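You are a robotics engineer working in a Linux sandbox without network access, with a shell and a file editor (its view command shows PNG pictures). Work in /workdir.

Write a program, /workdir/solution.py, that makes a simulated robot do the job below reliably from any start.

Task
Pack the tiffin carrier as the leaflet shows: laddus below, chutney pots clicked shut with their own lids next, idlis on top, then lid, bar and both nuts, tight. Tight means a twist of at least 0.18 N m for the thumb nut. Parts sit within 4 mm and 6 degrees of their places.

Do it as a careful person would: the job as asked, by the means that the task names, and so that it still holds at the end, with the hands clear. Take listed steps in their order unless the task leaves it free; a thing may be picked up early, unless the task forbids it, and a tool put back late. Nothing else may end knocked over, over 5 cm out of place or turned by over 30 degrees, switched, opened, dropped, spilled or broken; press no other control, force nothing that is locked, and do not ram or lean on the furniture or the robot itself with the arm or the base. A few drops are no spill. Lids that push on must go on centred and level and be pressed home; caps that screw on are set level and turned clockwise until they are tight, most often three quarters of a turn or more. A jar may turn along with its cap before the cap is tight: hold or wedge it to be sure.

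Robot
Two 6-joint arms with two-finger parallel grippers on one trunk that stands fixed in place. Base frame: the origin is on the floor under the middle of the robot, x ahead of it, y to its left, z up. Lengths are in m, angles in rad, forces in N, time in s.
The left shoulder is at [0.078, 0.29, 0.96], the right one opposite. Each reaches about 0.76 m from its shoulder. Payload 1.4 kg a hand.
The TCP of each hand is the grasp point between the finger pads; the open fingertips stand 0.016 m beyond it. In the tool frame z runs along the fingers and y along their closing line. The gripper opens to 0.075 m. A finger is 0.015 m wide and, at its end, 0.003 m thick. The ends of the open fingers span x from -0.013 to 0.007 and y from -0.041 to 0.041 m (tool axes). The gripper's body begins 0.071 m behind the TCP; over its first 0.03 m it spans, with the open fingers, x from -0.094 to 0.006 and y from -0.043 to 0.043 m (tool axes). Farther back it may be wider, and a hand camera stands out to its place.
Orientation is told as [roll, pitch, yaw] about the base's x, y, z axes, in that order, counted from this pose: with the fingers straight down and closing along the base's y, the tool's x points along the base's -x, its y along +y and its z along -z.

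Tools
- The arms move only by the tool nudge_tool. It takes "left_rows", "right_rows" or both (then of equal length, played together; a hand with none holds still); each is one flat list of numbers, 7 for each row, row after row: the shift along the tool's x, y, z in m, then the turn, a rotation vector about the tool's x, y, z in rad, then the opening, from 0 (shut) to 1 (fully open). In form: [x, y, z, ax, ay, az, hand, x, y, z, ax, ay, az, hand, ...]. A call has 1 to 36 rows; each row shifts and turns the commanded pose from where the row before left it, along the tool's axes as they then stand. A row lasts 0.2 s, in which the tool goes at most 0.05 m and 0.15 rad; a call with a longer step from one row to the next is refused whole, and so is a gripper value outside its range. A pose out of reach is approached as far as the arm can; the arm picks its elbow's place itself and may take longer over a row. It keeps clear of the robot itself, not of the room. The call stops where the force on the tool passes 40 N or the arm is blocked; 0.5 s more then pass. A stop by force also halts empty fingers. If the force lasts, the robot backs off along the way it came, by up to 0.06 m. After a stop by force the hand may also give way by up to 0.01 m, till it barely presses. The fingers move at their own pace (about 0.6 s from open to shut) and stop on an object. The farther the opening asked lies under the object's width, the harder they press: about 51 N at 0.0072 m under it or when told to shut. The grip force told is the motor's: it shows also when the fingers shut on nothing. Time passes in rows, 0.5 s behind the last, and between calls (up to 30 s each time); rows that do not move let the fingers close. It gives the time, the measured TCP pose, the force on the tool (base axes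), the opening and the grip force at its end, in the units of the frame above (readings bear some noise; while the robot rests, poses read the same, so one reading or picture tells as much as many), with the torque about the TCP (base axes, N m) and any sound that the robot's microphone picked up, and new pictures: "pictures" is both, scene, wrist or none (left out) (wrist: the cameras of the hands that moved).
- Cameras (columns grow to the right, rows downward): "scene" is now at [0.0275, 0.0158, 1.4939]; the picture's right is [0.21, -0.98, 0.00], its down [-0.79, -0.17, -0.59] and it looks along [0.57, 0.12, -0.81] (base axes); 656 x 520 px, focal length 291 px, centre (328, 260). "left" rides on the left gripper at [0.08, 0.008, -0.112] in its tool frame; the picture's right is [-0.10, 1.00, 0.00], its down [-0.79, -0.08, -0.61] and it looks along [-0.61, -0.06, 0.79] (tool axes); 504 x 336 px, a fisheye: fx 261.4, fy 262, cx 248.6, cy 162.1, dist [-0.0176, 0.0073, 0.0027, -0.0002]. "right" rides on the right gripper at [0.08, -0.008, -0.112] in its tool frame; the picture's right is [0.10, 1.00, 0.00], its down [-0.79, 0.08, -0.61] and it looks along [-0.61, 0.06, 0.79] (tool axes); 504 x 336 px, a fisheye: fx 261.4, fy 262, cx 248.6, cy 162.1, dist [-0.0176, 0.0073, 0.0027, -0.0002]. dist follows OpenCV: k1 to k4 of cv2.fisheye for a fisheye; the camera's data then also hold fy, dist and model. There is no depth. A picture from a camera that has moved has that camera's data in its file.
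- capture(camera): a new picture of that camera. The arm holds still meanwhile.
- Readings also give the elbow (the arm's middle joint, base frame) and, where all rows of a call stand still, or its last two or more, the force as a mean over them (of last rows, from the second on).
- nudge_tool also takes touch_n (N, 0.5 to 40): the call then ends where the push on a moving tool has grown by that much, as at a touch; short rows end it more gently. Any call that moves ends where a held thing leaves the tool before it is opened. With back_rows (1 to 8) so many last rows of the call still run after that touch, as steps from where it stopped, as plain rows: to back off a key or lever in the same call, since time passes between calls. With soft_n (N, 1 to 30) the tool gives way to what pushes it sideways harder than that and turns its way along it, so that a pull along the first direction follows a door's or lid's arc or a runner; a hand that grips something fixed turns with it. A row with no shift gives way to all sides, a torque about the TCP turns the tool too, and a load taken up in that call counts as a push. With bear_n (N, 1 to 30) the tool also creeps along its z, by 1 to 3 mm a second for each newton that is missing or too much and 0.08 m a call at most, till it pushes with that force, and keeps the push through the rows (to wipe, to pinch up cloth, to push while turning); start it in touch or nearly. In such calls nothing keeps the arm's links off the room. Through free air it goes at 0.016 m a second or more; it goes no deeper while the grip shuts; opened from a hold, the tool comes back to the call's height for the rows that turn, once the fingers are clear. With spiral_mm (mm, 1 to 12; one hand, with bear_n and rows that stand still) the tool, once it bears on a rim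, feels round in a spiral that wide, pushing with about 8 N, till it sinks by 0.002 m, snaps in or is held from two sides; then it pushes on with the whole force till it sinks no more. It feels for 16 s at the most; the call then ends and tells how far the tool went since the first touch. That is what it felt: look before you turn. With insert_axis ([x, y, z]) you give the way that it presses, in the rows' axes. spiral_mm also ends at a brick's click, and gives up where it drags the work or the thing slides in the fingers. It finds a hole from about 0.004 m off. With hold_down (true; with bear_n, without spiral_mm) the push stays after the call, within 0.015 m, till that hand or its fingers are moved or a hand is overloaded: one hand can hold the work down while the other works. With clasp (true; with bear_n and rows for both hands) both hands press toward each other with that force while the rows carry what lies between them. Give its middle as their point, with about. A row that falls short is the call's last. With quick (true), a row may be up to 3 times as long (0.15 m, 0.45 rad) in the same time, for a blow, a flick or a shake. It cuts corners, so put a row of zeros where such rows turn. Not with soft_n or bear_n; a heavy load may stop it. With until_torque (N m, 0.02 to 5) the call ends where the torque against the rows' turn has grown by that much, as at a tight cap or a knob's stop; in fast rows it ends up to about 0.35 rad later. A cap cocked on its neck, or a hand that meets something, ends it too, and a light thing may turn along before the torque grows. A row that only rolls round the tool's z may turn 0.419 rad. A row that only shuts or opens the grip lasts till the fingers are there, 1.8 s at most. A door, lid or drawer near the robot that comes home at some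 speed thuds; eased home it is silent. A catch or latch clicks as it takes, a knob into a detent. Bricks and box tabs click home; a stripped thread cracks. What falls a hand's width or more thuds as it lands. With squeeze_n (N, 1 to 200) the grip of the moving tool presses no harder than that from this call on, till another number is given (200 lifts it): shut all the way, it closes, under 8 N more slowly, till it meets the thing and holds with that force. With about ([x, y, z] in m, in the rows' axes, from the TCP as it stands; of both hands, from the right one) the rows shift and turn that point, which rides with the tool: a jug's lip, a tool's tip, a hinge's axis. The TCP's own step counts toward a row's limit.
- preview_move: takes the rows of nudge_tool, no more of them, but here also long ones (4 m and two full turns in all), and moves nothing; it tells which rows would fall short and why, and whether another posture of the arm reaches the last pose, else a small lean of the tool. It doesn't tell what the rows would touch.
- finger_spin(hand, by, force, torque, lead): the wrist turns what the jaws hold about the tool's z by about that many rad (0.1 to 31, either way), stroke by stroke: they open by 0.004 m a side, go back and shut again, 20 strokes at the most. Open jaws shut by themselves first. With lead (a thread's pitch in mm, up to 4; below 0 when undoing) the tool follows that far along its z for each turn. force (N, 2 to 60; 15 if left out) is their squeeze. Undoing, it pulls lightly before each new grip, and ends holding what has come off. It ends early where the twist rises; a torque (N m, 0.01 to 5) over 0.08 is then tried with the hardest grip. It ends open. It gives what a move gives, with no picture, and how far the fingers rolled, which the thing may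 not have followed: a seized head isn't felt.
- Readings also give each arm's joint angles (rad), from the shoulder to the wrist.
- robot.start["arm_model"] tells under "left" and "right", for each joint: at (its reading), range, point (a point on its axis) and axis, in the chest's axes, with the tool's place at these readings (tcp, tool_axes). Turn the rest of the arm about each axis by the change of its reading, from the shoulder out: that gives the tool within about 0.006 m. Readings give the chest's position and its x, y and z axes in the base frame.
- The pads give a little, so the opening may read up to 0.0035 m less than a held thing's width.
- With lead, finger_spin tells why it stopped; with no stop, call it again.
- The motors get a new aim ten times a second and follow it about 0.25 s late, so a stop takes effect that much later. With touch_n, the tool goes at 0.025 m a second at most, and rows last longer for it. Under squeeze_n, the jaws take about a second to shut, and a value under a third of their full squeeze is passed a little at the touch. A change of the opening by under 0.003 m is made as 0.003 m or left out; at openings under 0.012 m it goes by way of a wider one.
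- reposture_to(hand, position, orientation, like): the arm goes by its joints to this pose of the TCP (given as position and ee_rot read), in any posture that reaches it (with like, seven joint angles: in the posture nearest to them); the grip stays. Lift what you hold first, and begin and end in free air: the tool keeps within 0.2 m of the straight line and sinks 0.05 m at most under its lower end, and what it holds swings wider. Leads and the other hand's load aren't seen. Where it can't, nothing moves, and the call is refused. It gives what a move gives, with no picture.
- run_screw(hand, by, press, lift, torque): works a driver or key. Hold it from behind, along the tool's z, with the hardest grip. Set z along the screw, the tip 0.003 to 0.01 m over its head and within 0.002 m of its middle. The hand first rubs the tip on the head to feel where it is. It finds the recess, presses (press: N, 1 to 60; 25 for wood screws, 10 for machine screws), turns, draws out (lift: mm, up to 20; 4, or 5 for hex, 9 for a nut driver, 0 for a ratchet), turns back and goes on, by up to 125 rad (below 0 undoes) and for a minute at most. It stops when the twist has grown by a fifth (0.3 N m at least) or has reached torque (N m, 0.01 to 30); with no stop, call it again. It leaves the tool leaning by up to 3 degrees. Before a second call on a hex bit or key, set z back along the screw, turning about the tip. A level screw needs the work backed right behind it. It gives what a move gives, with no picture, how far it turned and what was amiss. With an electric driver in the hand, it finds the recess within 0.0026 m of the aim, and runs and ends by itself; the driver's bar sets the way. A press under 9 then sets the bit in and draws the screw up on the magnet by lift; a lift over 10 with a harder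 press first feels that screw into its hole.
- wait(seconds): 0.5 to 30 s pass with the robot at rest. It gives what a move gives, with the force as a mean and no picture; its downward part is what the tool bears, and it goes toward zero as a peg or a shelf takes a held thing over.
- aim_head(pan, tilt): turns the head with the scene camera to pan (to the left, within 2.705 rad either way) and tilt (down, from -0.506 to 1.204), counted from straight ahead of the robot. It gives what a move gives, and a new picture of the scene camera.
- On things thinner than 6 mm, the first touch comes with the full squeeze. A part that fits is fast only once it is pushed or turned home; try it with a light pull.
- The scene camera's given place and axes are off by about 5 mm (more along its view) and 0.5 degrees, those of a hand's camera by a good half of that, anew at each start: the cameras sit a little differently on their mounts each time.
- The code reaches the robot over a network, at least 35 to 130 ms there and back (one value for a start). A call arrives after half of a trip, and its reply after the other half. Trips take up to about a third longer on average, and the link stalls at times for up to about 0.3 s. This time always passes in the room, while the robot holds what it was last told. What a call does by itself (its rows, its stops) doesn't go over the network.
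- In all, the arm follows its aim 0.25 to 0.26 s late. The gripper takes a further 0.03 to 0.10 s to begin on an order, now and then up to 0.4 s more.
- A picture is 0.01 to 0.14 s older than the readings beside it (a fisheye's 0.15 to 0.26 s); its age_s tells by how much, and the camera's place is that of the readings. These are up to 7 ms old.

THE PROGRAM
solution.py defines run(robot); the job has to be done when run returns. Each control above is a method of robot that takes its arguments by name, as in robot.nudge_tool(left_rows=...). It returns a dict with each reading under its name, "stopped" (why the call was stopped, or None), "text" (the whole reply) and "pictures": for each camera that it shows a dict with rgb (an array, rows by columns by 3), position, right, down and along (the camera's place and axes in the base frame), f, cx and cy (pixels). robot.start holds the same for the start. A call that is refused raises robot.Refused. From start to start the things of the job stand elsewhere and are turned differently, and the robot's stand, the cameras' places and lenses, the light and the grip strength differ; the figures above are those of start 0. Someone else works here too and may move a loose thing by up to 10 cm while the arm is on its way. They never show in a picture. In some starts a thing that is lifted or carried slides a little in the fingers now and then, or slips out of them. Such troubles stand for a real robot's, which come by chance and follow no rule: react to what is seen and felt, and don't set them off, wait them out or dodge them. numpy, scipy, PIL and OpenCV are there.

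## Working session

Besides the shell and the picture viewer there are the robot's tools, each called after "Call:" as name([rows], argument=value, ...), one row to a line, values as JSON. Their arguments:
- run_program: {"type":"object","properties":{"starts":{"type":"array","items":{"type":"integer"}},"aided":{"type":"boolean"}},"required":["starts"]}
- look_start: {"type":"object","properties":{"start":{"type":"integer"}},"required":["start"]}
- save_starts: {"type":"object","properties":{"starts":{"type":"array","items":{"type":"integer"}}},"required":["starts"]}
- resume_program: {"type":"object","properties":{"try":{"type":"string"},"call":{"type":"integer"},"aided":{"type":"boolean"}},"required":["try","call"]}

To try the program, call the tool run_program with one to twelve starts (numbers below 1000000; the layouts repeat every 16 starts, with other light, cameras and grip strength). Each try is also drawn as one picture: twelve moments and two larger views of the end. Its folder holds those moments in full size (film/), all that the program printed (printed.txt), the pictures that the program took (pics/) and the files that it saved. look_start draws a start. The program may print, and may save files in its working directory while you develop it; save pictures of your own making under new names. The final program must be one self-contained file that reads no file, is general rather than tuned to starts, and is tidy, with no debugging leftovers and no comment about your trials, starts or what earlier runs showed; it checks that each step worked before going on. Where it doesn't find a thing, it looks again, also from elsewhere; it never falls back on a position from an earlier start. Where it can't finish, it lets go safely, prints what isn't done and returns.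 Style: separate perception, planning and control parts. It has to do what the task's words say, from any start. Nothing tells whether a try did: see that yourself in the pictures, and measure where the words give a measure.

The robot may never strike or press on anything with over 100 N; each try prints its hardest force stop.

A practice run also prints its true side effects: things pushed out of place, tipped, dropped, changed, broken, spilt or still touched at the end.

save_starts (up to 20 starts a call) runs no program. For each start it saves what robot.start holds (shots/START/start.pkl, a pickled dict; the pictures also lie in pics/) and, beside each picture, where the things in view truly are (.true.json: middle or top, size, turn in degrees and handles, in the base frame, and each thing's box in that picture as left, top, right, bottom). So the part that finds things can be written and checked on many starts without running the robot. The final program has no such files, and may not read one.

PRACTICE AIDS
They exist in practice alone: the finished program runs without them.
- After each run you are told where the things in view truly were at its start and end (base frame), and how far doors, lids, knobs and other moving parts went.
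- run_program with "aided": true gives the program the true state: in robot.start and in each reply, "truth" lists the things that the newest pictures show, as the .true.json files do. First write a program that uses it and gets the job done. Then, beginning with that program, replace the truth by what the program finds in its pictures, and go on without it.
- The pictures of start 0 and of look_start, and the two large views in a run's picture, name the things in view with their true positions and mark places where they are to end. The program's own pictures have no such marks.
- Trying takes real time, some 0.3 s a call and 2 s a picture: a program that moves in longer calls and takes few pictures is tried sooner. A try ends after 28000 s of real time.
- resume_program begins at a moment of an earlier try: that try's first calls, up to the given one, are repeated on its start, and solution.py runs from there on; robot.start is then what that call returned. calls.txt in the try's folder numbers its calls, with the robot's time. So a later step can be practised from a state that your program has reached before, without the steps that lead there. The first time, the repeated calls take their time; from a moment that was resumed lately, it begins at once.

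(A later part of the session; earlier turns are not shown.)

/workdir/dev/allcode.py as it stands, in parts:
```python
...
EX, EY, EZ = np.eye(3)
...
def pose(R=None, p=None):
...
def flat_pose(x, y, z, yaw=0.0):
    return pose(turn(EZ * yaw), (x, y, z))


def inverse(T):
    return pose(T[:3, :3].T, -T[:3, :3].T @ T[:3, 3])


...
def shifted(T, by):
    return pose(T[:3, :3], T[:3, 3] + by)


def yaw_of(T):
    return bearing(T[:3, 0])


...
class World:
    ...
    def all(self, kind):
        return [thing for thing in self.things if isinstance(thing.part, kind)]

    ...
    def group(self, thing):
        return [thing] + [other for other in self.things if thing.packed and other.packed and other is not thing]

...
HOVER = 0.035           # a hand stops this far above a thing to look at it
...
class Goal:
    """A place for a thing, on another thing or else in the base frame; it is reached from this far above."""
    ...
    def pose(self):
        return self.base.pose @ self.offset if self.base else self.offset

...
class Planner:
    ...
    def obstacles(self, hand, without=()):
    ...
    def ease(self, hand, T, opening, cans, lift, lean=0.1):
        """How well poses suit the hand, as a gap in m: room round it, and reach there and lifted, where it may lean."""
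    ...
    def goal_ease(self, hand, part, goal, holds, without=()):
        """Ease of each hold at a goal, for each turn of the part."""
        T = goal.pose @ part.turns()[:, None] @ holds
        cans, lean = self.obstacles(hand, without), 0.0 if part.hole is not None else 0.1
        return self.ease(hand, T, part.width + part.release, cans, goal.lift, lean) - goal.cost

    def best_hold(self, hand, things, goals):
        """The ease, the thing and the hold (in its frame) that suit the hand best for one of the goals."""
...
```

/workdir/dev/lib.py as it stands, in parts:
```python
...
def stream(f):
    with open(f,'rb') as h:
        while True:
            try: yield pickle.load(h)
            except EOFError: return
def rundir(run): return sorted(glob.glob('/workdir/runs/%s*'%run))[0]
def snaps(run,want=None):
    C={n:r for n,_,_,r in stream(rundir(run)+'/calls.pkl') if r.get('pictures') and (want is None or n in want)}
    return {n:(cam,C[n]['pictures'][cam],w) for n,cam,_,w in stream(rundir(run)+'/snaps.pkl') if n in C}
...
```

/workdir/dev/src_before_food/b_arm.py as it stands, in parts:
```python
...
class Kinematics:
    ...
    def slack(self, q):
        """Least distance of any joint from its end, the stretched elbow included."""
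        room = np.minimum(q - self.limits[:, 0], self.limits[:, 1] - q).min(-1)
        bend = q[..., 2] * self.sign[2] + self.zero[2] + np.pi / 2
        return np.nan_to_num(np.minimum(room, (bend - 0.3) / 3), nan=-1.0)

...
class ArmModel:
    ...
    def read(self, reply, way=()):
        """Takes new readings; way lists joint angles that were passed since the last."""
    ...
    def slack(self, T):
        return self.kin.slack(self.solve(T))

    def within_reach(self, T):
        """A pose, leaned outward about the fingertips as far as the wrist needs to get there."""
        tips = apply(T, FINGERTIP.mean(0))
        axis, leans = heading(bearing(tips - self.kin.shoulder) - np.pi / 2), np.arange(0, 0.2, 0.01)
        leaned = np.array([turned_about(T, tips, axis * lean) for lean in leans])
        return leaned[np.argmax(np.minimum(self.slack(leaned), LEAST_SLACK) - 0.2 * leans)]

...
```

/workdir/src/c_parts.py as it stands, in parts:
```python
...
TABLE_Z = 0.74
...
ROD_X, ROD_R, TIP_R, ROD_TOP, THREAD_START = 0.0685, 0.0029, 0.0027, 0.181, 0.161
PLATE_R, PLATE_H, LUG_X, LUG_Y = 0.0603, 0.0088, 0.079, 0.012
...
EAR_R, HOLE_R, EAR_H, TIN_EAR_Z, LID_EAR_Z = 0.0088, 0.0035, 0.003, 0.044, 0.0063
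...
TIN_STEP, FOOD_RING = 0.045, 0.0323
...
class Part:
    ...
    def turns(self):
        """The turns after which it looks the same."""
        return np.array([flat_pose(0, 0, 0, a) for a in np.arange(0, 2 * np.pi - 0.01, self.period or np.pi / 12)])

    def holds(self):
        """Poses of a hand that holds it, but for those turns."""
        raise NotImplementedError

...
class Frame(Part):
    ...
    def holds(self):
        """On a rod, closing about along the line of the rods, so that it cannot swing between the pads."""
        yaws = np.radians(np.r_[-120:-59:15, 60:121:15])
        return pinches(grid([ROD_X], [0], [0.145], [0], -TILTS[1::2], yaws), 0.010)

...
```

```bash
cd /workdir && cat runs/037_start64/printed.txt | head -40; ls runs/037_start64 | head -20; ls runs/037_start64/pics | tail -30; tail -40 runs/037_start64/calls.txt | cut -c1-220; sed -n 150,215p src/f_plan.py; sed -n 150,215p src/g_control.py
```

```text
the laddu does not sit right
the laddu does not get to its place
the right hand cannot reach that far
the right hand cannot reach that far
the right hand cannot reach that far
the right hand cannot reach that far
the right hand cannot reach that far
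the right hand cannot reach that far
the right hand cannot reach that far
the right hand cannot reach that far; not done: the bar, the first nut, the second nut, running the first nut down, tightening the nuts
calls.txt
film
film.png
pics
printed.txt
solution.py
632_right.json
632_right.png
634_right.json
634_right.png
636_right.json
636_right.png
652_right.json
652_right.png
656_left.json
656_left.png
659_left.json
659_left.png
662_left.json
662_left.png
664_left.json
664_left.png
666_left.json
666_left.png
668_left.json
668_left.png
674_left.json
674_left.png
677_left.json
677_left.png
679_left.json
679_left.png
681_left.json
681_left.png
687_left.json
687_left.png
596 1185.2 s nudge_tool
597 1188.1 s nudge_tool
598 1188.2 s capture
599 1194.7 s nudge_tool
600 1200.5 s nudge_tool
601 1202.5 s nudge_tool
602 1202.7 s capture
603 1204.0 s nudge_tool
604 1206.7 s nudge_tool
605 1206.8 s capture
606 1208.7 s nudge_tool
607 1211.4 s nudge_tool
608 1211.5 s capture
609 1219.7 s nudge_tool
610 1219.9 s capture
611 1224.2 s nudge_tool
612 1224.3 s capture
613 1226.6 s nudge_tool
614 1226.7 s capture
615 1228.5 s nudge_tool
616 1229.8 s nudge_tool
617 1231.0 s nudge_tool
618 1232.3 s nudge_tool
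619 1233.5 s nudge_tool
620 1233.7 s capture
621 1236.7 s nudge_tool
622 1236.9 s capture
623 1239.1 s nudge_tool
624 1239.3 s capture
625 1242.0 s nudge_tool
626 1242.1 s capture
627 1243.5 s nudge_tool
628 1245.6 s nudge_tool
629 1246.5 s nudge_tool
630 1247.7 s nudge_tool
631 1250.8 s nudge_tool
632 1250.9 s capture
633 1257.1 s nudge_tool
634 1259.5 s nudge_tool
635 1261.2 s nudge_tool
        spheres, other = with_berth(spheres), np.vstack([other[:-30:5], other[-30:]])
        gaps = np.full(len(spheres), AMPLE_ROOM)
        across = np.abs(spheres[..., 1, None] - np.percentile(other[:, 1], [0, 50, 100])).min((1, 2))
        near = np.flatnonzero(across < 0.18)
        for chunk in np.array_split(near, len(near) // 200 + 1):
            part = spheres[chunk]
            squares = ((part[..., :3] ** 2).sum(-1)[..., None] + (other[:, :3] ** 2).sum(-1)
                       - 2 * part[..., :3] @ other[:, :3].T)
            gaps[chunk] = (np.sqrt(np.abs(squares)) - part[..., 3:] - other[:, 3]).min((1, 2), initial=1.0) - ARM_BERTH
        return gaps

    def route(self, hand, goal, opening):
        """Corners of a clear way from where the hand is to the goal; a load is kept about level."""
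        ends = np.array([hand_coordinates(self.world.arms[hand].tool()), hand_coordinates(goal)])
        cans, load = self.obstacles(hand), self.load(hand)
        end_gaps, end_slack = self.room(hand, hand_pose(ends), opening, cans, load)
        if end_slack[1] < -0.02:
            raise Setback(f"the {hand} hand cannot reach that far")
        end_slack = np.maximum(end_slack, -0.05)

        def fault(ways, parts):
            poses = subdivided(ways, parts)
            gaps, slack = self.room(hand, hand_pose(poses), opening, cans, load)
            away = [np.linalg.norm(poses[..., :3] - end[:3], axis=-1) for end in ends]
            wanted = np.minimum(np.minimum(*(g - 0.002 + 0.2 * d for g, d in zip(end_gaps, away))), 0.018)
            strain = min(0.06, *end_slack) - 0.005 - slack.min(-1)
            return np.maximum((wanted - gaps).max(-1), 0) + 0.4 * np.maximum(strain, 0)

        if fault(ends[None], 30)[0] == 0:
            return ends
        middle = ends + [[0.15], [-0.15]] * (ends[1] - ends[0]) + [0, 0, 0.03, 0, 0, 0]
        spread = np.tile([0.06, 0.05, 0.05, 0.0, 0.05 if len(load) else 0.2, 0.3], (2, 1))
        best, least = None, np.inf
        for round_ in range(9):
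            corners = middle + spread * self.dice.normal(size=(50, 2, 6)) * self.dice.uniform(0.2, 1.2, (50, 1, 1))
            ways = np.concatenate([np.tile(ends[:1], (50, 1, 1)), corners, np.tile(ends[1:], (50, 1, 1))], 1)
            faults = fault(ways, 10)
            costs = 40 * faults + path_length(ways).sum(-1)
            order = np.argsort(costs)
            if costs[order[0]] < least:
                best, least, left_over = ways[order[0]], costs[order[0]], faults[order[0]]
            if left_over == 0 and round_ >= 1:
                break
            middle, spread = (best[1:3] + corners[order[:5]].mean(0)) / 2, spread * 0.85
        if left_over > 0.008:
            raise Setback(f"the {hand} hand finds no clear way")
        return best

    def timed(self, hand, way, opening, pace):
        """One pose for each row: slow where there is little room and toward the ends."""
        dense = subdivided(way, 24)
        along = np.r_[0, np.cumsum(path_length(dense))]
        gaps = self.room(hand, hand_pose(dense), opening, self.obstacles(hand), self.load(hand))[0]
        limits = np.clip(gaps, min(0.006, pace), pace)
        limits = (limits + 0.4 * np.abs(along[:, None] - along)).min(1)
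        marks = [0.0]
        while marks[-1] < along[-1]:
            ease = min(0.004 + 0.7 * marks[-1], 0.0012 + 0.55 * (along[-1] - marks[-1]))
            marks.append(min(marks[-1] + min(np.interp(marks[-1], along, limits), ease), along[-1]))
        return hand_pose(np.array([np.interp(marks[1:] or [0.0], along, column) for column in dense.T]).T)

    def poses_facing(self, hand, point, distances, opening, n=1200):
        """Hand poses with room round them, drawn at random, from which its camera looks toward a point."""
        arm, draw = self.world.arms[hand], self.dice.uniform
        outward = bearing(point - arm.kin.shoulder)
        R = (about(2, outward + draw(-0.4, 0.4, n)) @ about(1, -draw(-0.2, 0.6, n))
            short = "out of reach" in reply["text"] or "commanded pose is now" in reply["text"]
            stopped = reply["stopped"] or short and "it fell short"
            self.take_readings(reply, way if batch is batches[-1] and not stopped else ())
            self.aim, self.rounding = rows[batch[-1]][1:]
            self.pinching = self.opening == 0 and self.width > 0.003
            if stopped:
                self.aim, self.in_step = self.arm.q, False
                raise Stopped(f"the {self.name} hand was stopped: {stopped}")
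            if self.has_lost_load():
                raise Setback(f"the {self.held} slipped out of the {self.name} hand")

    # ---- moves ----

    def exert(self, q, force, point, torque=np.zeros(3)):
        """Lead of the joints with which a point of the hand pushes with a force, and turns with a torque."""
        T, P, A = self.arm.kin.chain(q)
        lever = (T[..., :3, :3] @ point + T[..., :3, 3])[..., None, :] - P
        return ((np.cross(lever, force) + torque) * A).sum(-1) / STIFFNESS

    def bearing_load(self, q):
        """Lead of the joints that carries what the hand holds."""
        thing = self.held
        return self.exert(q, thing.part.weight * EZ, thing.pose[:3, 3]) if thing else 0 * q

    def relaxed(self, q):
        """The aim at which no joint strains against its friction."""
        return q + self.friction.lead(q, 0) + self.bearing_load(q)

    def joint_way(self, poses):
        """The readings that take the real hand through poses."""
        arm, way, flank = self.arm, [self.arm.q], self.arm.side
        for T in poses:
            flank = arm.side_after(flank, arm.solve(T, flank) - way[-1])
            way.append(arm.solve(T, flank))
            if arm.kin.slack(way[-1]) < -0.07:
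                raise Setback(f"the {self.name} hand cannot reach that far")
        return np.array(way)

    def follow(self, poses, free=True):
        """Takes the real hand through poses, one a row; free says that it touches nothing."""
        self.follow_joints(self.joint_way(poses), free)

    def aims_along(self, way):
        """A smoothed way, the side toward which each joint moves on it, and the aims that lead along it."""
        way = np.vstack([way, way[-1], way[-1]])
        way[1:-1] = (way[:-2] + 2 * way[1:-1] + way[2:]) / 4
        steps, sides = np.diff(way, axis=0), [np.zeros(6)]
        for before, step in zip([steps[0], *steps], steps):
            turning = (before * sides[-1] > 0.003) & (step * sides[-1] < 0)
            sides.append(np.clip(sides[-1] + np.where(turning, 0, step / 0.0015), -1, 1))
        way, sides = way[1:], np.array(sides[1:])
        return way, sides, way + self.friction.lead(way, sides) + self.bearing_load(way) + LAG * steps / ROW_TIME

    def follow_joints(self, way, free=True):
        before, (way, sides, aims) = self.arm.q, self.aims_along(way)
        steps = np.diff(way, axis=0, prepend=[before])
        self.send(np.vstack([aims, aims[-1], self.relaxed(way[-1])]), way[:-4])
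        steady = (np.abs(sides[-7:].sum(0)) == len(sides[-7:])) & (np.abs(steps[-8:].sum(0)) > 0.006) & free
        self.friction.learn_move(self.arm.q, sides[-1] * steady, aims[-1] - self.bearing_load(way[-1]) - self.arm.q,
                                 min(np.linalg.norm(way[-1] - before), 1.0))

    def go(self, goal, pace=0.028):
        """Goes to a pose by a clear way."""
        self.come_out()
        opening = max(self.width, self.opening)
        way = self.planner.route(self.name, self.arm.within_reach(goal), opening)
```

```bash
cd /workdir && cat src/h_job.py; cat dev/lib.py
```

```text
# =====================================================================================
# Surveying: looking round for the trays, the frame and the parts.
# =====================================================================================

PARKED = {"left": (0.14, 0.48, 0.99, 0.0, 0.0, 0.9), "right": (0.21, -0.30, 1.0, 0.0, 0.0, 0.0)}
PARTS = {"left": [(Tin(), 3), (Lid(), 1)],
         "right": [(Laddu(), 4), (Idli(), 4), (Cap("red"), 1), (Cap("green"), 1), (Pot("red"), 1), (Pot("green"), 1),
                   (Bar(), 1), (Nut(), 2)]}


class Surveyor:
    def __init__(self, robot):
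        self.robot = robot
        self.world = World(robot.start)
        self.planner = Planner(self.world)
        self.hands = {name: Hand(robot, self.world, self.planner, name) for name in HANDS}
        self.trays, self.frame, self.seat_votes = {}, None, {}

    # ---- looking round ----

    def park(self, hand):
        hand.go(hand_pose(PARKED[hand.name]))

    def overview(self, pan=0.1, tilt=0.98):
        reply = self.robot.aim_head(pan=pan, tilt=tilt)
        self.hands["left"].take_readings(reply)
        picture = self.world.develop("scene", reply["pictures"]["scene"])
        self.world.observe(picture, 3)
        return picture

    def find_layout(self):
        world = self.world
        for hand in self.hands.values():
            self.park(hand)
        for pan, tilt in ((0.1, 0.98), (0.35, 0.9), (-0.2, 0.9), (0.1, 1.15)):
            picture = self.overview(pan, tilt)
            for T in world.find_trays(picture):
                if all(gap(T, tray.pose)[0] > 0.2 for tray in world.all(Tray)):
                    world.track(picture, world.add(Tray(), T, on_level(0.01, 0.04)), 3)
            if len(world.all(Tray)) == 2:
                self.trays = dict(zip(HANDS, sorted(world.all(Tray), key=lambda tray: -tray.pose[1, 3])))
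                middle = np.mean([tray.pose[:3, 3] for tray in self.trays.values()], 0)
                for T in world.find(picture, Frame(), middle, 0.24, TABLE_Z):
                    if world.ground(T[:3, 3]) == TABLE_Z:
                        self.frame = world.add(Frame(), T, on_level(0.005, 0.1))
                        self.frame.packed = True
                        world.track(picture, self.frame)
                        self.planner.unknown_top = TABLE_Z + TRAY_FLOOR + HANDLE_Z + HANDLE_R
                        return
        raise Setback("the trays and the frame were not found")

    def stock(self, side):
        return [thing for thing in self.world.things if any(thing.part is part for part, _ in PARTS[side])]

    def missing(self, side, credit=0):
        counts = [(part, count - sum(t.part is part and t.credit >= credit for t in self.world.things))
                  for part, count in PARTS[side]]
        return [(part, count) for part, count in counts if count > 0]

    def take_stock(self, picture, side):
        world = self.world
        for thing in self.stock(side):
            if thing.credit <= 0 or thing.sight == "missed" and thing.credit < 3:
                world.remove(thing)
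        for part, count in self.missing(side):
            for T in world.find(picture, part, self.trays[side].pose[:3, 3], 0.2):
                if count > 0 and world.is_vacant(part, T):
                    world.track(picture, world.add(part, T, first_spread(part)))
                    count -= 1
        for tin in world.all(Tin):
            if tin.sight == "seen":
                self.seat_votes[tin] = self.seat_votes.get(tin, 0.0) + world.seat_evidence(picture, tin)

    def tour(self, hand, point, distances, count, tries=2):
        """Yields pictures of a point from several sides."""
        for view in self.planner.viewpoints(hand.name, point, distances, count, hand.opening):
            if hand.arm.slack(view) > 0.03:
                try:
                    hand.go(view)
                except Setback:
                    continue
                yield hand.look(tries)

    def calibrate(self, side):
        """Fixes an arm's errors by the edges of its tray, till several views in a row agree."""
        hand, tray = self.hands[side], self.trays[side]
        before = self.world.state()
        for _ in range(3):
            agreed = 0
            for count in (1, 4):
                for _ in self.tour(hand, tray.pose[:3, 3] - 0.08 * EX, (0.29, 0.38), count, 3):
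                    agreed += 1 if tray.sight == "seen" and tray.share > 0.65 else -1
            if agreed >= 3:
                return
            self.world.restore(before)
        raise Setback(f"the {side} hand's camera does not show its tray where it should")

    def survey(self, side):
        """Looks at a tray from many sides: this finds its parts and calibrates the arm further."""
        hand, tray = self.hands[side], self.trays[side]
        self.calibrate(side)
        for offset, count in ((0.01, 4), (0.08, 2), (-0.03, 3), (0.1, 3), (0.03, 4)):
            for picture in self.tour(hand, tray.pose[:3, 3] + offset * EX, (0.22, 0.33), count):
                self.take_stock(picture, side)
            if not self.missing(side, credit=2):
                break
        if self.missing(side, credit=1):
            raise Setback("not found: " + ", ".join(part.name for part, _ in self.missing(side, credit=1)))
        list(self.tour(hand, self.frame.pose[:3, 3] + 0.04 * EZ, (0.26, 0.38), 2, 3))
        self.park(hand)
import glob, pickle, sys, time
sys.path.insert(0,'/workdir/dev')
from allcode import *
import allcode
def stream(f):
    with open(f,'rb') as h:
        while True:
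            try: yield pickle.load(h)
            except EOFError: return
def rundir(run): return sorted(glob.glob('/workdir/runs/%s*'%run))[0]
def snaps(run,want=None):
    C={n:r for n,_,_,r in stream(rundir(run)+'/calls.pkl') if r.get('pictures') and (want is None or n in want)}
    return {n:(cam,C[n]['pictures'][cam],w) for n,cam,_,w in stream(rundir(run)+'/snaps.pkl') if n in C}
def ck(run,n=''): return pickle.load(open(sorted(glob.glob(rundir(run)+'/ck_%s*.pkl'%n))[-1],'rb'))[3]
np.set_printoptions(precision=2,suppress=True,linewidth=220)
def overlay(w,pic,sc=2,things=None,rot=True):
    im=cv2.resize((255*(np.clip(pic.rgb[...,::-1],0,255)/255.)**.75).astype(np.uint8),None,fx=sc,fy=sc,interpolation=cv2.INTER_CUBIC)
    e=cv2.resize(pic.free,None,fx=sc,fy=sc,interpolation=cv2.INTER_NEAREST); im[cv2.morphologyEx(e,cv2.MORPH_GRADIENT,np.ones((2,2),np.uint8))>0]=(255,200,0)
    for t in things or w.things:
        if t.lost or t.covered: continue
        T=w.where(t); sh=w.shown(pic,t.part,T,[t])
        if not sh.any(): continue
        T=inverse(w.camera(pic))@T; X,D,O,rows=(a[sh] for a in joined(t.part.outline(inverse(T)[:3,3])))
        at,ta,n=pic.project_edges(apply(T,X),D@T[:3,:3].T,O@T[:3,:3].T); off=pic.seek_edges(at,ta,n,rows,2.0)
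        for a,o,f in zip(at,off,pic.is_free(at)):
            if f: cv2.circle(im,tuple(np.round(((a+.5)*sc-.5)*16).astype(int)),int(8+2*sc),(0,255,0) if abs(o)<.8 else (0,0,255),-1,cv2.LINE_AA,shift=4)
    return cv2.rotate(im,cv2.ROTATE_180) if rot and pic.camera!='scene' else im
def tile(a,cols,out='/workdir/dev/v.png'):
    h=max(i.shape[0] for i in a); w=max(i.shape[1] for i in a); a=[np.pad(i,((0,h-i.shape[0]),(0,w-i.shape[1]),(0,0))) for i in a]
    while len(a)%cols: a.append(a[0]*0)
    cv2.imwrite(out,np.vstack([np.hstack(a[i:i+cols]) for i in range(0,len(a),cols)]))
```

```bash
cd /workdir && sed -n 215,362p src/f_plan.py; cat dev/sub.py; grep -n "class Missing" -A8 src/*.py
```

```text
        R = (about(2, outward + draw(-0.4, 0.4, n)) @ about(1, -draw(-0.2, 0.6, n))
             @ about(0, draw(-0.25, 0.25, n)) @ about(2, draw(-1.3, 1.3, n)) @ FINGERS_DOWN)
        rays = unit([-0.33, 0, 0.94]) * draw(*distances, (n, 1))
        T = np.tile(np.eye(4), (n, 1, 1))
        T[:, :3, :3] = R
        T[:, :3, 3] = point - (R @ (arm.mount()[:3, 3] + rays)[..., None])[..., 0]
        T = T[(arm.slack(T) > 0.1) & ((R @ unit(rays)[..., None])[:, 2, 0] < -0.35)]
        return T[self.room(hand, T, opening, self.obstacles(hand), self.load(hand))[0] > 0.025]

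    def clearest(self, hand, T, things, opening):
        """Of a stack of hand poses, the one with room round it from which most of these things show."""
        world, arm = self.world, self.world.arms[hand]
        if len(T) == 0:
            return None
        gaps, slack = self.room(hand, T, opening, self.obstacles(hand), self.load(hand))
        held = [thing for thing in world.things if thing.holder == hand]
        standing = world.cans(held + [thing for thing in things if not thing.part.period])

        def shown(tool):
            camera, count = tool @ arm.mount(), 0
            spheres = carried(tool, hand_spheres(opening)[:-len(CAMERA_BOOM)])
            cans = np.vstack([standing] + [placed_cans(thing.part.cans(), tool @ thing.pose) for thing in held])
            for thing in things:
                points = apply(thing.pose, joined(thing.part.outline(apply(inverse(thing.pose), camera[:3, 3])))[0])
                count += ((np.abs(unit(apply(inverse(camera), points))[:, :2]) < (0.75, 0.55)).all(1)
                          & ~screened(points, camera[:3, 3], spheres)
                          & ~hidden(points + 0.001 * EZ, camera[:3, 3], cans, -0.0007)).sum()
            return count

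        return max(T[(gaps > 0.012) & (slack > 0.05)], key=shown, default=None)

    def viewpoints(self, hand, point, distances, count, opening=MAX_OPENING):
        """Hand poses, as unlike each other as may be, from which its camera has a point in plain view."""
        arm, T = self.world.arms[hand], self.poses_facing(hand, point, distances, opening)
        if len(T) == 0:
            return []
        q = arm.solve(T) * [2, 2, 2, 1.5, 1.5, 0.7]
        chosen = [np.linalg.norm(q - np.median(q, 0), axis=1).argmin()]
        while len(chosen) < count:
            chosen.append(np.linalg.norm(q[:, None] - q[chosen], axis=2).min(1).argmax())
        tour = chosen[:1]
        while set(chosen) - set(tour):
            tour.append(min(set(chosen) - set(tour), key=lambda i: np.linalg.norm(q[i] - q[tour[-1]])))
        return list(T[tour])

    def ease(self, hand, T, opening, cans, lift, lean=0.1):
        """How well poses suit the hand, as a gap in m: room round it, and reach there and lifted, where it may lean."""
        arm = self.world.arms[hand]
        raised = T.copy()
        raised[..., 2, 3] += lift
        q = arm.solve(T)
        ease = 0.1 * np.minimum(arm.kin.slack(q), arm.slack(raised) + 0.02 + lean) - 0.001
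        fit = ease > 0
        ease[fit] = np.minimum(ease[fit], self.room(hand, T[fit], opening, cans)[0])
        ease[~fit] -= 0.01
        awkward = 0.0003 * np.nan_to_num(4 * q[..., 4] ** 2 + q[..., 5] ** 2) + 0.014 * (1 + T[..., 2, 2])
        return np.minimum(ease, 0.009 + 0.1 * ease) - awkward * np.clip(ease / 0.01, 0.2, 1.0)

    def goal_ease(self, hand, part, goal, holds, without=()):
        """Ease of each hold at a goal, for each turn of the part."""
        T = goal.pose @ part.turns()[:, None] @ holds
        cans, lean = self.obstacles(hand, without), 0.0 if part.hole is not None else 0.1
        return self.ease(hand, T, part.width + part.release, cans, goal.lift, lean) - goal.cost

    def best_hold(self, hand, things, goals):
        """The ease, the thing and the hold (in its frame) that suit the hand best for one of the goals."""
        part, choices = things[0].part, []
        holds, turns = part.holds(), part.turns()
        at_goal = np.max([self.goal_ease(hand, part, goal, holds, things).max(0) for goal in goals], 0)
        for thing in things:
            cans = self.obstacles(hand, [thing])
            at_start = self.ease(hand, thing.pose @ turns[:, None] @ holds, thing.opening, cans, HOVER)
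            ease = -0.003 * np.logaddexp(-at_start.max(0) / 0.003, -at_goal / 0.003)
            best = ease.argmax()
            choices.append((ease[best], thing, turns[at_start[:, best].argmax()] @ holds[best]))
        return max(choices, key=lambda choice: choice[0])

    def leeway(self, hand, part):
        """How much farther than usual the fingers have room to open, where they are about to leave a part."""
        T, cans = self.world.arms[hand].tool()[None], self.obstacles(hand)
        return max((more for more in np.arange(part.leeway, 0.0, -0.001)
                    if self.room(hand, T, part.width + part.release + more, cans)[0][0] > 0.001), default=0.0)

    def best_push(self, hand, top, without):
        """The pose of the shut hand that has its fingertips' corner on a point, to push it down."""
        leans, yaws = [-0.2, -0.3, -0.5, -0.6, -0.7], np.arange(24) * np.pi / 12
        T = hand_pose(grid(*top[:, None], [0], leans, yaws)) @ pose(p=-FINGERTIP[0])
        return T[self.ease(hand, T, 0.0, self.obstacles(hand, without), HOVER).argmax()]

    def holds_round(self, hand, nut, opening):
        """For each lean of the hand: its holds on a nut, turned step by step, and at which of them it has room."""
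        place, cans = nut.pose[:3, 3], self.obstacles(hand, [nut])
        outward = bearing(place - self.world.arms[hand].kin.shoulder)
        turns = np.array([flat_pose(*place, outward + yaw) for yaw in np.arange(-1.7, 1.71, STROKE_STEP)])
        for hold in nut.part.turning_holds():
            gaps, slack = self.room(hand, turns @ hold, opening, cans)
            yield inverse(nut.pose) @ turns @ hold, (gaps > 0.002) & (slack > 0.12)

    def turning_hand(self, nut):
        """The right hand runs a nut down, unless it has to stretch for it more than the left."""
        stretch = {hand: np.hypot(*(nut.pose[:3, 3] - arm.kin.shoulder)[:2]) for hand, arm in self.world.arms.items()}
        return "left" if stretch["right"] > max(stretch["left"], EASY_REACH) else "right"

    def stroke(self, hand, nut, opening, most):
        """The hold from which a hand can turn a nut clockwise the farthest, and by what angle."""
        strokes = []
        for holds, fit in self.holds_round(hand, nut, opening):
            runs = ndimage.label(fit)[0]
            longest = np.flatnonzero(runs == np.bincount(runs, fit).argmax())
            steps = min(len(longest) - 1, round(most / STROKE_STEP)) * fit.any()
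            strokes.append((holds[longest[(len(longest) + steps) // 2]], steps * STROKE_STEP))
        hold, angle = max(strokes, key=lambda stroke: min(stroke[1], 2.5))
        if angle < 0.4:
            raise Setback(f"the {hand} hand has no room to turn the nut")
        return hold, angle

    def steadying_hold(self, hand, nut, opening, away_from):
        """The hold on a nut that leaves the most room for the other arm, upright over another place."""
        holds = np.vstack([holds[fit] for holds, fit in self.holds_round(hand, nut, opening)])
        if len(holds) == 0:
            raise Setback(f"the {hand} hand has no room to hold the nut")
        arm, other = self.world.arms[hand], self.world.arms[other_hand(hand)]
        q = arm.solve(nut.pose @ holds)
        spheres = with_berth(np.concatenate([carried(nut.pose @ holds, hand_spheres(opening)), arm.link_spheres(q)], 1))
        offsets, along = (spheres[..., :3] - away_from) * [1, 1, 0], unit((other.kin.shoulder - away_from) * [1, 1, 0])
        offsets -= np.maximum(offsets @ along, 0)[..., None] * along
        widths = np.interp(spheres[..., 2] - away_from[2], [0.0, 0.06], [0.02, 0.07])
        room = (np.linalg.norm(offsets, axis=-1) - spheres[..., 3] - widths).min(-1)
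        return holds[(room + 0.03 * np.minimum(arm.kin.slack(q), 0.35)).argmax()]

    def sight_of_rod(self, goal, holds):
        """How well the camera shows a rod from these holds, as a gap in m. It is to look away from the carrier
        and from the robot, so that the tip stands out against the table, and a new way at each try."""
        views = -(goal.pose @ holds)[:, :3, 0]
        outward = views @ goal.pose[:3, :2] @ unit(goal.offset[:2, 3])
        used = sum(views @ view > 0.94 for view in self.rod_views)
        return 0.008 * np.minimum(outward, 0.5) + 0.014 * np.minimum(views[:, 0], 0.2) - 0.005 * used

    def best_goal(self, hand, thing, goals):
        """The goal for a held thing, and its turn there, that suit the hand best."""
        hold = inverse(thing.pose)
        ease = np.array([self.goal_ease(hand, thing.part, goal, hold[None])[:, 0] for goal in goals])
        if isinstance(thing.part, Nut) and goals[0].base:
            ease += self.sight_of_rod(goals[0], thing.part.turns() @ hold)
        i, j = np.unravel_index(ease.argmax(), ease.shape)
        return goals[i].moved(thing.part.turns()[j])


def sub(f,*pairs):
    s=open('/workdir/src/'+f).read()
    for a,b in zip(pairs[::2],pairs[1::2]):
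        assert a in s,(f,a); s=s.replace(a,b)
    open('/workdir/src/'+f,'w').write(s)
def between(f,a,b,new):
    s=open('/workdir/src/'+f).read(); i=s.index(a); k=s.index(b,i+1) if b else len(s)
    open('/workdir/src/'+f,'w').write(s[:i]+new+s[k:])
src/a_geometry.py:18:class Missing(Setback):
src/a_geometry.py-19-    """A thing is not where it was thought to be."""
src/a_geometry.py-20-
src/a_geometry.py-21-    def __init__(self, thing):
src/a_geometry.py-22-        super().__init__(f"the {thing} is not to be seen")
src/a_geometry.py-23-        self.thing = thing
src/a_geometry.py-24-
src/a_geometry.py-25-
src/a_geometry.py-26-class Stopped(Setback):
```

View /workdir/runs/037_start64/film.png

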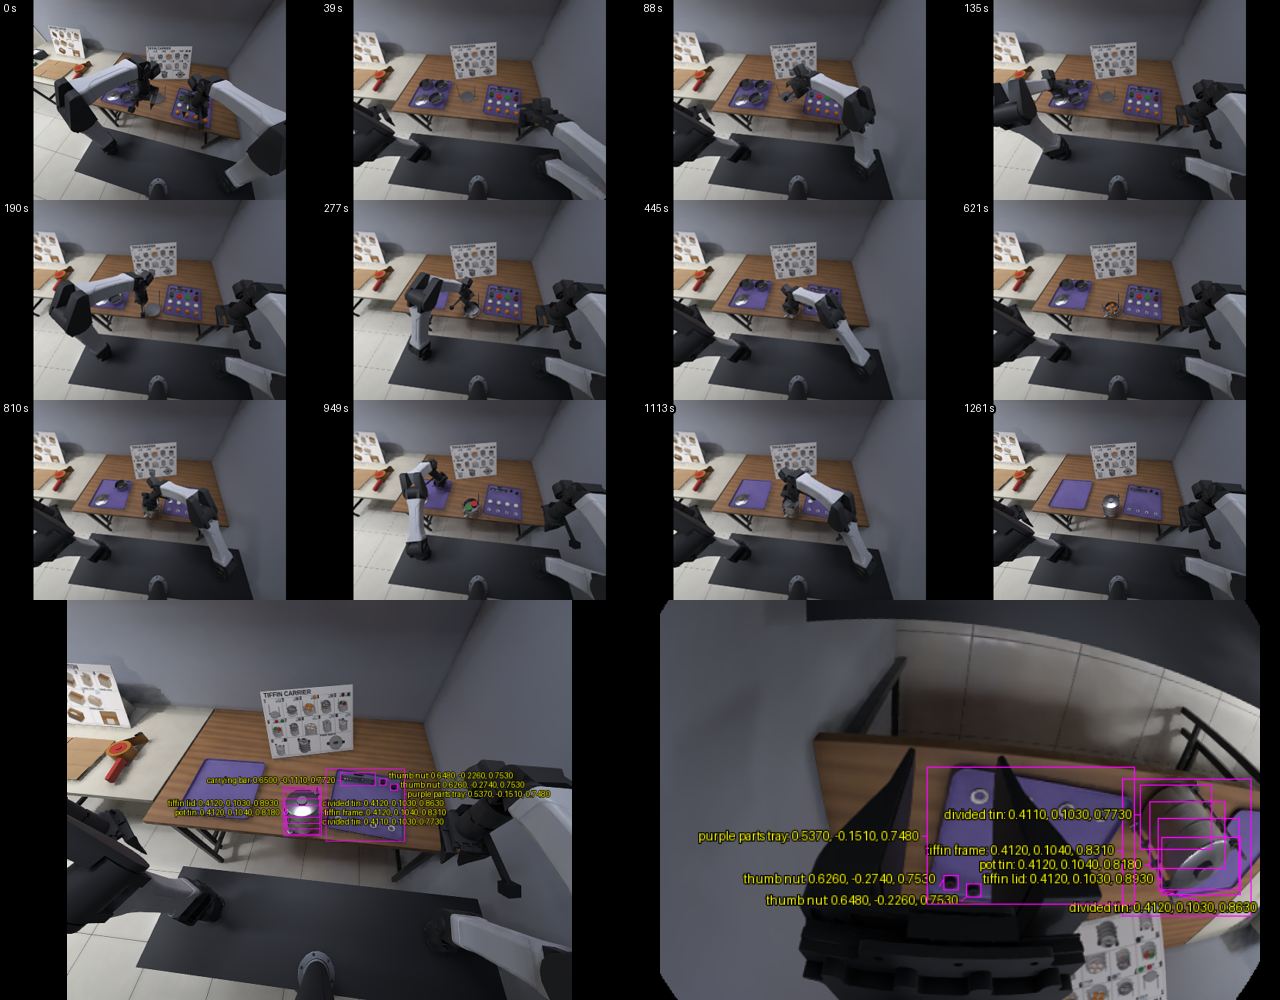

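```bash
cd /workdir && export OMP_NUM_THREADS=1 OPENBLAS_NUM_THREADS=1 && cat > /tmp/br.py <<'E'
exec(open('/workdir/dev/lib.py').read())
for run in sorted(glob.glob('/workdir/runs/036_*')):
    r=run.split('/')[-1]
    last=None
    for n,cam,_,w in stream(run+'/snaps.pkl'):
        if w.all(Bar) and n<200: last=w
        if n>=200: break
    w=last; bar=w.all(Bar)[0]; p=Planner(w); p.unknown_top=TABLE_Z
    fr=w.all(Frame)[0]
    z=PLATE_H+TIN_STEP*3+LID_EAR_Z
    g=Goal(fr,pose(p=EZ*z),ROD_TOP-bar.part.hole-z+0.014)
    for t in w.things:
        if not isinstance(t.part,(Bar,Nut,Tray,Frame)): t.lost=True
    e,_,hold=p.best_hold('right',[bar],[g])
    arm=w.arms['right']
    T=bar.pose@hold
    Th=shifted(T,EZ*HOVER)
    print(r,bar.pose[:3,3].round(3),'ease %.4f'%e,'slack %.2f hover %.2f within %.2f'%(arm.slack(T),arm.slack(Th),arm.slack(arm.within_reach(Th))), 'frame',fr.pose[:2,3].round(2))
E
python3 /tmp/br.py; grep -n "def within_reach" -A16 src/b_arm.py; grep -n "def slack" -A8 src/b_arm.py
```

```text
036_start12 [ 0.59 -0.12  0.74] ease 0.0043 slack 0.21 hover 0.19 within 0.19 frame [0.36 0.06]
036_start14 [ 0.55 -0.22  0.74] ease 0.0057 slack 0.21 hover 0.19 within 0.19 frame [ 0.31 -0.  ]
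036_start21 [ 0.6  -0.21  0.74] ease 0.0048 slack 0.16 hover 0.13 within 0.13 frame [ 0.37 -0.06]
036_start23 [ 0.65 -0.1   0.74] ease 0.0017 slack 0.09 hover 0.06 within 0.06 frame [0.37 0.03]
036_start32 [ 0.65 -0.11  0.74] ease 0.0006 slack 0.14 hover 0.12 within 0.12 frame [0.41 0.1 ]
036_start34 [ 0.6  -0.17  0.74] ease 0.0044 slack 0.11 hover 0.08 within 0.08 frame [ 0.36 -0.01]
036_start38 [ 0.64 -0.28  0.74] ease 0.0034 slack 0.13 hover 0.11 within 0.11 frame [ 0.39 -0.06]
036_start40 [ 0.62 -0.24  0.74] ease 0.0045 slack 0.11 hover 0.09 within 0.09 frame [ 0.34 -0.03]
036_start44 [ 0.59 -0.13  0.74] ease 0.0043 slack 0.21 hover 0.19 within 0.19 frame [0.36 0.06]
036_start46 [ 0.56 -0.22  0.74] ease 0.0057 slack 0.22 hover 0.19 within 0.19 frame [ 0.32 -0.  ]
036_start48 [ 0.65 -0.11  0.74] ease 0.0006 slack 0.14 hover 0.12 within 0.12 frame [0.41 0.1 ]
036_start61 [ 0.58 -0.07  0.74] ease 0.0037 slack 0.19 hover 0.17 within 0.17 frame [0.32 0.12]
193:    def within_reach(self, T):
194-        """A pose, leaned outward about the fingertips as far as the wrist needs to get there."""
195-        tips = apply(T, FINGERTIP.mean(0))
196-        axis, leans = heading(bearing(tips - self.kin.shoulder) - np.pi / 2), np.arange(0, 0.2, 0.01)
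197-        leaned = np.array([turned_about(T, tips, axis * lean) for lean in leans])
198-        return leaned[np.argmax(np.minimum(self.slack(leaned), LEAST_SLACK) - 0.2 * leans)]
199-
200-    def link_spheres(self, q):
201-        """Spheres that fill the arm from its shoulder to its wrist."""
202-        P = apply(self.base(), self.kin.chain(q + self.errors[self.OFFSET])[1])
203-        ahead = unit(np.cross(P[..., 4, :] - P[..., 3, :], np.cross(P[..., 2, :] - P[..., 1, :],
204-                                                                    P[..., 3, :] - P[..., 2, :])))
205-        centres = [P[..., j, :] + t * (P[..., j + 1, :] - P[..., j, :]) for j in (1, 2) for t in np.arange(6) / 6]
206-        centres += [P[..., 3, :], P[..., 4, :], P[..., 4, :] + 0.045 * ahead]
207-        radii = np.array([0.055] * 7 + [0.045] * 6 + [0.038, 0.032])
208-        centres = np.stack(centres, -2)
209-        return np.concatenate([centres, np.broadcast_to(radii[:, None], centres.shape[:-1] + (1,))], -1)
111:    def slack(self, q):
112-        """Least distance of any joint from its end, the stretched elbow included."""
113-        room = np.minimum(q - self.limits[:, 0], self.limits[:, 1] - q).min(-1)
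114-        bend = q[..., 2] * self.sign[2] + self.zero[2] + np.pi / 2
115-        return np.nan_to_num(np.minimum(room, (bend - 0.3) / 3), nan=-1.0)
116-
117-    def weight_torques(self, q):
118-        """Rough torque of the links' weight about each joint."""
119-        T, P, A = self.chain(q)
--
190:    def slack(self, T):
191-        return self.kin.slack(self.solve(T))
192-
193-    def within_reach(self, T):
194-        """A pose, leaned outward about the fingertips as far as the wrist needs to get there."""
195-        tips = apply(T, FINGERTIP.mean(0))
196-        axis, leans = heading(bearing(tips - self.kin.shoulder) - np.pi / 2), np.arange(0, 0.2, 0.01)
197-        leaned = np.array([turned_about(T, tips, axis * lean) for lean in leans])
198-        return leaned[np.argmax(np.minimum(self.slack(leaned), LEAST_SLACK) - 0.2 * leans)]
```

```bash
cd /workdir && export OMP_NUM_THREADS=1 OPENBLAS_NUM_THREADS=1 && cat > /tmp/br2.py <<'E'
exec(open('/workdir/dev/lib.py').read())
import copy
run=rundir('036_start32')
last=None
for n,cam,_,w in stream(run+'/snaps.pkl'):
    if w.all(Lid) and w.all(Lid)[0].packed and not w.all(Bar)[0].holder and not w.all(Bar)[0].packed: last=(n,w)
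n,w0=last; print(n)
print('holds',len(w0.all(Bar)[0].part.holds()))
for dx,dy,da in [(0,0,0),(.005,0,0),(.01,0,0),(.015,0,0),(0,.01,0),(.01,.01,0),(.02,.02,0),(0,0,.1),(0,0,-.1),(0.01,0,.15),(0.01,0,-.15),(-.01,0,0)]:
    w=copy.deepcopy(w0); bar=w.all(Bar)[0]; p=Planner(w); p.unknown_top=TABLE_Z
    fr=w.all(Frame)[0]
    new=shifted(fr.pose@flat_pose(0,0,0,da),np.array([dx,dy,0]))
    M=new@inverse(fr.pose)
    for t in w.group(fr): t.pose=M@t.pose
    z=PLATE_H+TIN_STEP*3+LID_EAR_Z
    g=Goal(fr,pose(p=EZ*z),ROD_TOP-bar.part.hole-z+0.014)
    e,_,hold=p.best_hold('right',[bar],[g])
    arm=w.arms['right']; holds=bar.part.holds()
    ag=p.goal_ease('right',bar.part,g,holds,[bar]).max(0)
    as_=p.ease('right',bar.pose@bar.part.turns()[:,None]@holds,bar.opening,p.obstacles('right',[bar]),HOVER).max(0)
    T=bar.pose@hold; Th=shifted(T,EZ*HOVER)
    print(dx,dy,da,'ease %.4f'%e,'slack %.2f within %.2f'%(arm.slack(T),arm.slack(arm.within_reach(Th))),'\n  goal',(1000*ag).round(1),'\n  start',(1000*as_).round(1))
print(w0.all(Frame)[0].pose[:3,3], yaw_of(w0.all(Frame)[0].pose))
E
python3 /tmp/br2.py; grep -n "class Bar" -A40 src/c_parts.py
```

```text
534
holds 10
0 0 0 ease 0.0006 slack 0.14 within 0.13 
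  goal [-111.  -111.  -111.1 -111.1 -111.2  -14.5    4.8    4.8    4.2    3.1] 
  start [-111.  -111.  -111.1 -111.1 -111.2 -111.3 -111.5    0.9    1.7    1. ]
0.005 0 0 ease 0.0006 slack 0.14 within 0.13 
  goal [-111.  -111.  -111.1 -111.1 -111.2 -109.9    4.7    4.8    4.2    3.1] 
  start [-111.  -111.  -111.1 -111.1 -111.2 -111.3 -111.5    0.9    1.7    1. ]
0.01 0 0 ease 0.0006 slack 0.14 within 0.13 
  goal [-111.  -111.  -111.1 -111.1 -111.2 -109.9    4.6    4.7    4.2    3.2] 
  start [-111.  -111.  -111.1 -111.1 -111.2 -111.3 -111.5    0.9    1.7    1. ]
0.015 0 0 ease 0.0006 slack 0.14 within 0.13 
  goal [-111.  -111.  -111.1 -111.1 -111.2 -109.9    4.     4.6    4.3    3.2] 
  start [-111.  -111.  -111.1 -111.1 -111.2 -111.3 -111.5    0.9    1.7    1. ]
0 0.01 0 ease 0.0006 slack 0.14 within 0.13 
  goal [-111.  -111.  -111.1 -111.1 -111.2 -109.9    4.5    4.6    4.2    3.1] 
  start [-111.  -111.  -111.1 -111.1 -111.2 -111.3 -111.5    0.9    1.7    1. ]
0.01 0.01 0 ease 0.0006 slack 0.14 within 0.13 
  goal [-111.  -111.  -111.1 -111.1 -111.2 -109.9    3.1    4.4    4.2    3.1] 
  start [-111.  -111.  -111.1 -111.1 -111.2 -111.3 -111.5    0.9    1.7    1. ]
0.02 0.02 0 ease 0.0005 slack 0.14 within 0.13 
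  goal [-111.  -111.  -111.1 -111.1 -111.2 -111.3  -14.2    4.     3.9    3.1] 
  start [-111.  -111.  -111.1 -111.1 -111.2 -111.3 -111.5    0.9    1.7    1. ]
0 0 0.1 ease 0.0007 slack 0.14 within 0.13 
  goal [-111.  -111.  -111.1 -111.1 -111.2  -14.9    5.     5.1    4.5    3.5] 
  start [-111.  -111.  -111.1 -111.1 -111.2 -111.3 -111.5    0.9    1.7    1. ]
0 0 -0.1 ease 0.0005 slack 0.14 within 0.13 
  goal [-111.  -111.  -111.1 -111.1 -111.2  -15.6    4.5    4.5    3.8    2.7] 
  start [-111.  -111.  -111.1 -111.1 -111.2 -111.3 -111.5    0.9    1.7    1. ]
0.01 0 0.15 ease 0.0007 slack 0.14 within 0.13 
  goal [-111.  -111.  -111.1 -111.1 -111.2 -109.9    4.7    5.     4.7    3.7] 
  start [-111.  -111.  -111.1 -111.1 -111.2 -111.3 -111.5    0.9    1.7    1. ]
0.01 0 -0.15 ease 0.0004 slack 0.14 within 0.13 
  goal [-111.  -111.  -111.1 -111.1 -111.2 -110.     4.     4.2    3.7    2.6] 
  start [-111.  -111.  -111.1 -111.1 -111.2 -111.3 -111.5    0.9    1.7    1. ]
-0.01 0 0 ease 0.0006 slack 0.14 within 0.13 
  goal [-111.  -111.  -111.1 -111.1 -109.8    1.3    5.     4.9    4.1    3.1] 
  start [-111.  -111.  -111.1 -111.1 -111.2 -111.3 -111.5    0.9    1.7    1. ]
[0.41 0.1  0.74] 2.385605278032987
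286:class Bar(Part):
287-    name, period, radius, height, face = "bar", np.pi, BAR_Y, BAR_TOP, BAR_TOP
288-    width, release, weight, hole = 0.052, 0.010, 0.5, 0.0
289-
290-    def holds(self):
291-        return pinches(grid([0], [0], [HANDLE_Z - 0.004], [0], -TILTS, [np.pi / 2]), 0.008)
292-
293-    def outline(self, eye):
294-        x, y, z = BAR_X, BAR_Y, BAR_TOP
295-        edges = [line((-x, s * y, z), (x, s * y, z), s * EY, "steel", 24) for s in (1, -1)]
296-        edges += [line((s * x, -y, z), (s * x, y, z), s * EX, "steel", 8) for s in (1, -1)]
297-        edges += [ring(np.array([s * ROD_X, 0, z]), BAR_HOLE_R, "dark", 10) for s in (1, -1)]
298-        ends = [np.array([s * 0.8 * HANDLE_X, 0, HANDLE_Z]) for s in (1, -1)]
299-        return edges + cylinder_sides(eye, *ends, HANDLE_R, "dark", 8)
300-
301-    def cans(self):
302-        bottom, top = HANDLE_Z - HANDLE_R, HANDLE_Z + HANDLE_R
303-        return ([(x, 0, 0, BAR_Y, 0, BAR_TOP) for x in np.linspace(-ROD_X, ROD_X, 9)]
304-                + [(x, 0, 0, HANDLE_R, bottom, top) for x in np.linspace(-0.018, 0.018, 5)])
305-
306-
307-class Nut(Part):
308-    name, radius, height, face, colour = "nut", NUT_R, NUT_H, NUT_H / 2, "black"
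309-    width, release, hole, catch, sight = 2 * NUT_R, 0.012, 0.0, 0.001, 0.015
310-
311-    def holds(self):
312-        return pinches(grid([0], [0], [0.011], [0], [-0.4, -0.5, -0.6, -0.7], [0]), 0.003, 0.006)
313-
314-    @staticmethod
315-    def turning_holds():
316-        """At these leans the wrist stays about over the nut while the hand turns round it."""
317-        return pinches(grid([0], [0], [0.011], [0], [-0.25, -0.35, -0.15, -0.5, -0.6, -0.7, -0.8], [0]), 0.003, 0.006)
318-
319-    def outline(self, eye):
320-        a, across = bearing(eye), np.linspace(-0.9, 0.9, 18) * NUT_R
321-        depths = [np.sqrt(np.maximum(r ** 2 - across ** 2, 0)) for r in (NUT_R, COLLAR_R)]
322-        collar = (depths[1] > 0.003) & (depths[0] - depths[1] < COLLAR_H * np.hypot(*eye[:2]) / eye[2])
323-        r, z = np.where(collar, [[COLLAR_R], [0.0]], [[NUT_R], [COLLAR_H]])[..., None]
324-        out = heading(a + np.arcsin(across / r[:, 0]))
325-        return [ring(EZ * NUT_H, NUT_R, "steel", 18, (a + 1.9, a + 2 * np.pi - 1.9)),
326-                ring(EZ * NUT_H, BORE_R, "dark", 10),
```

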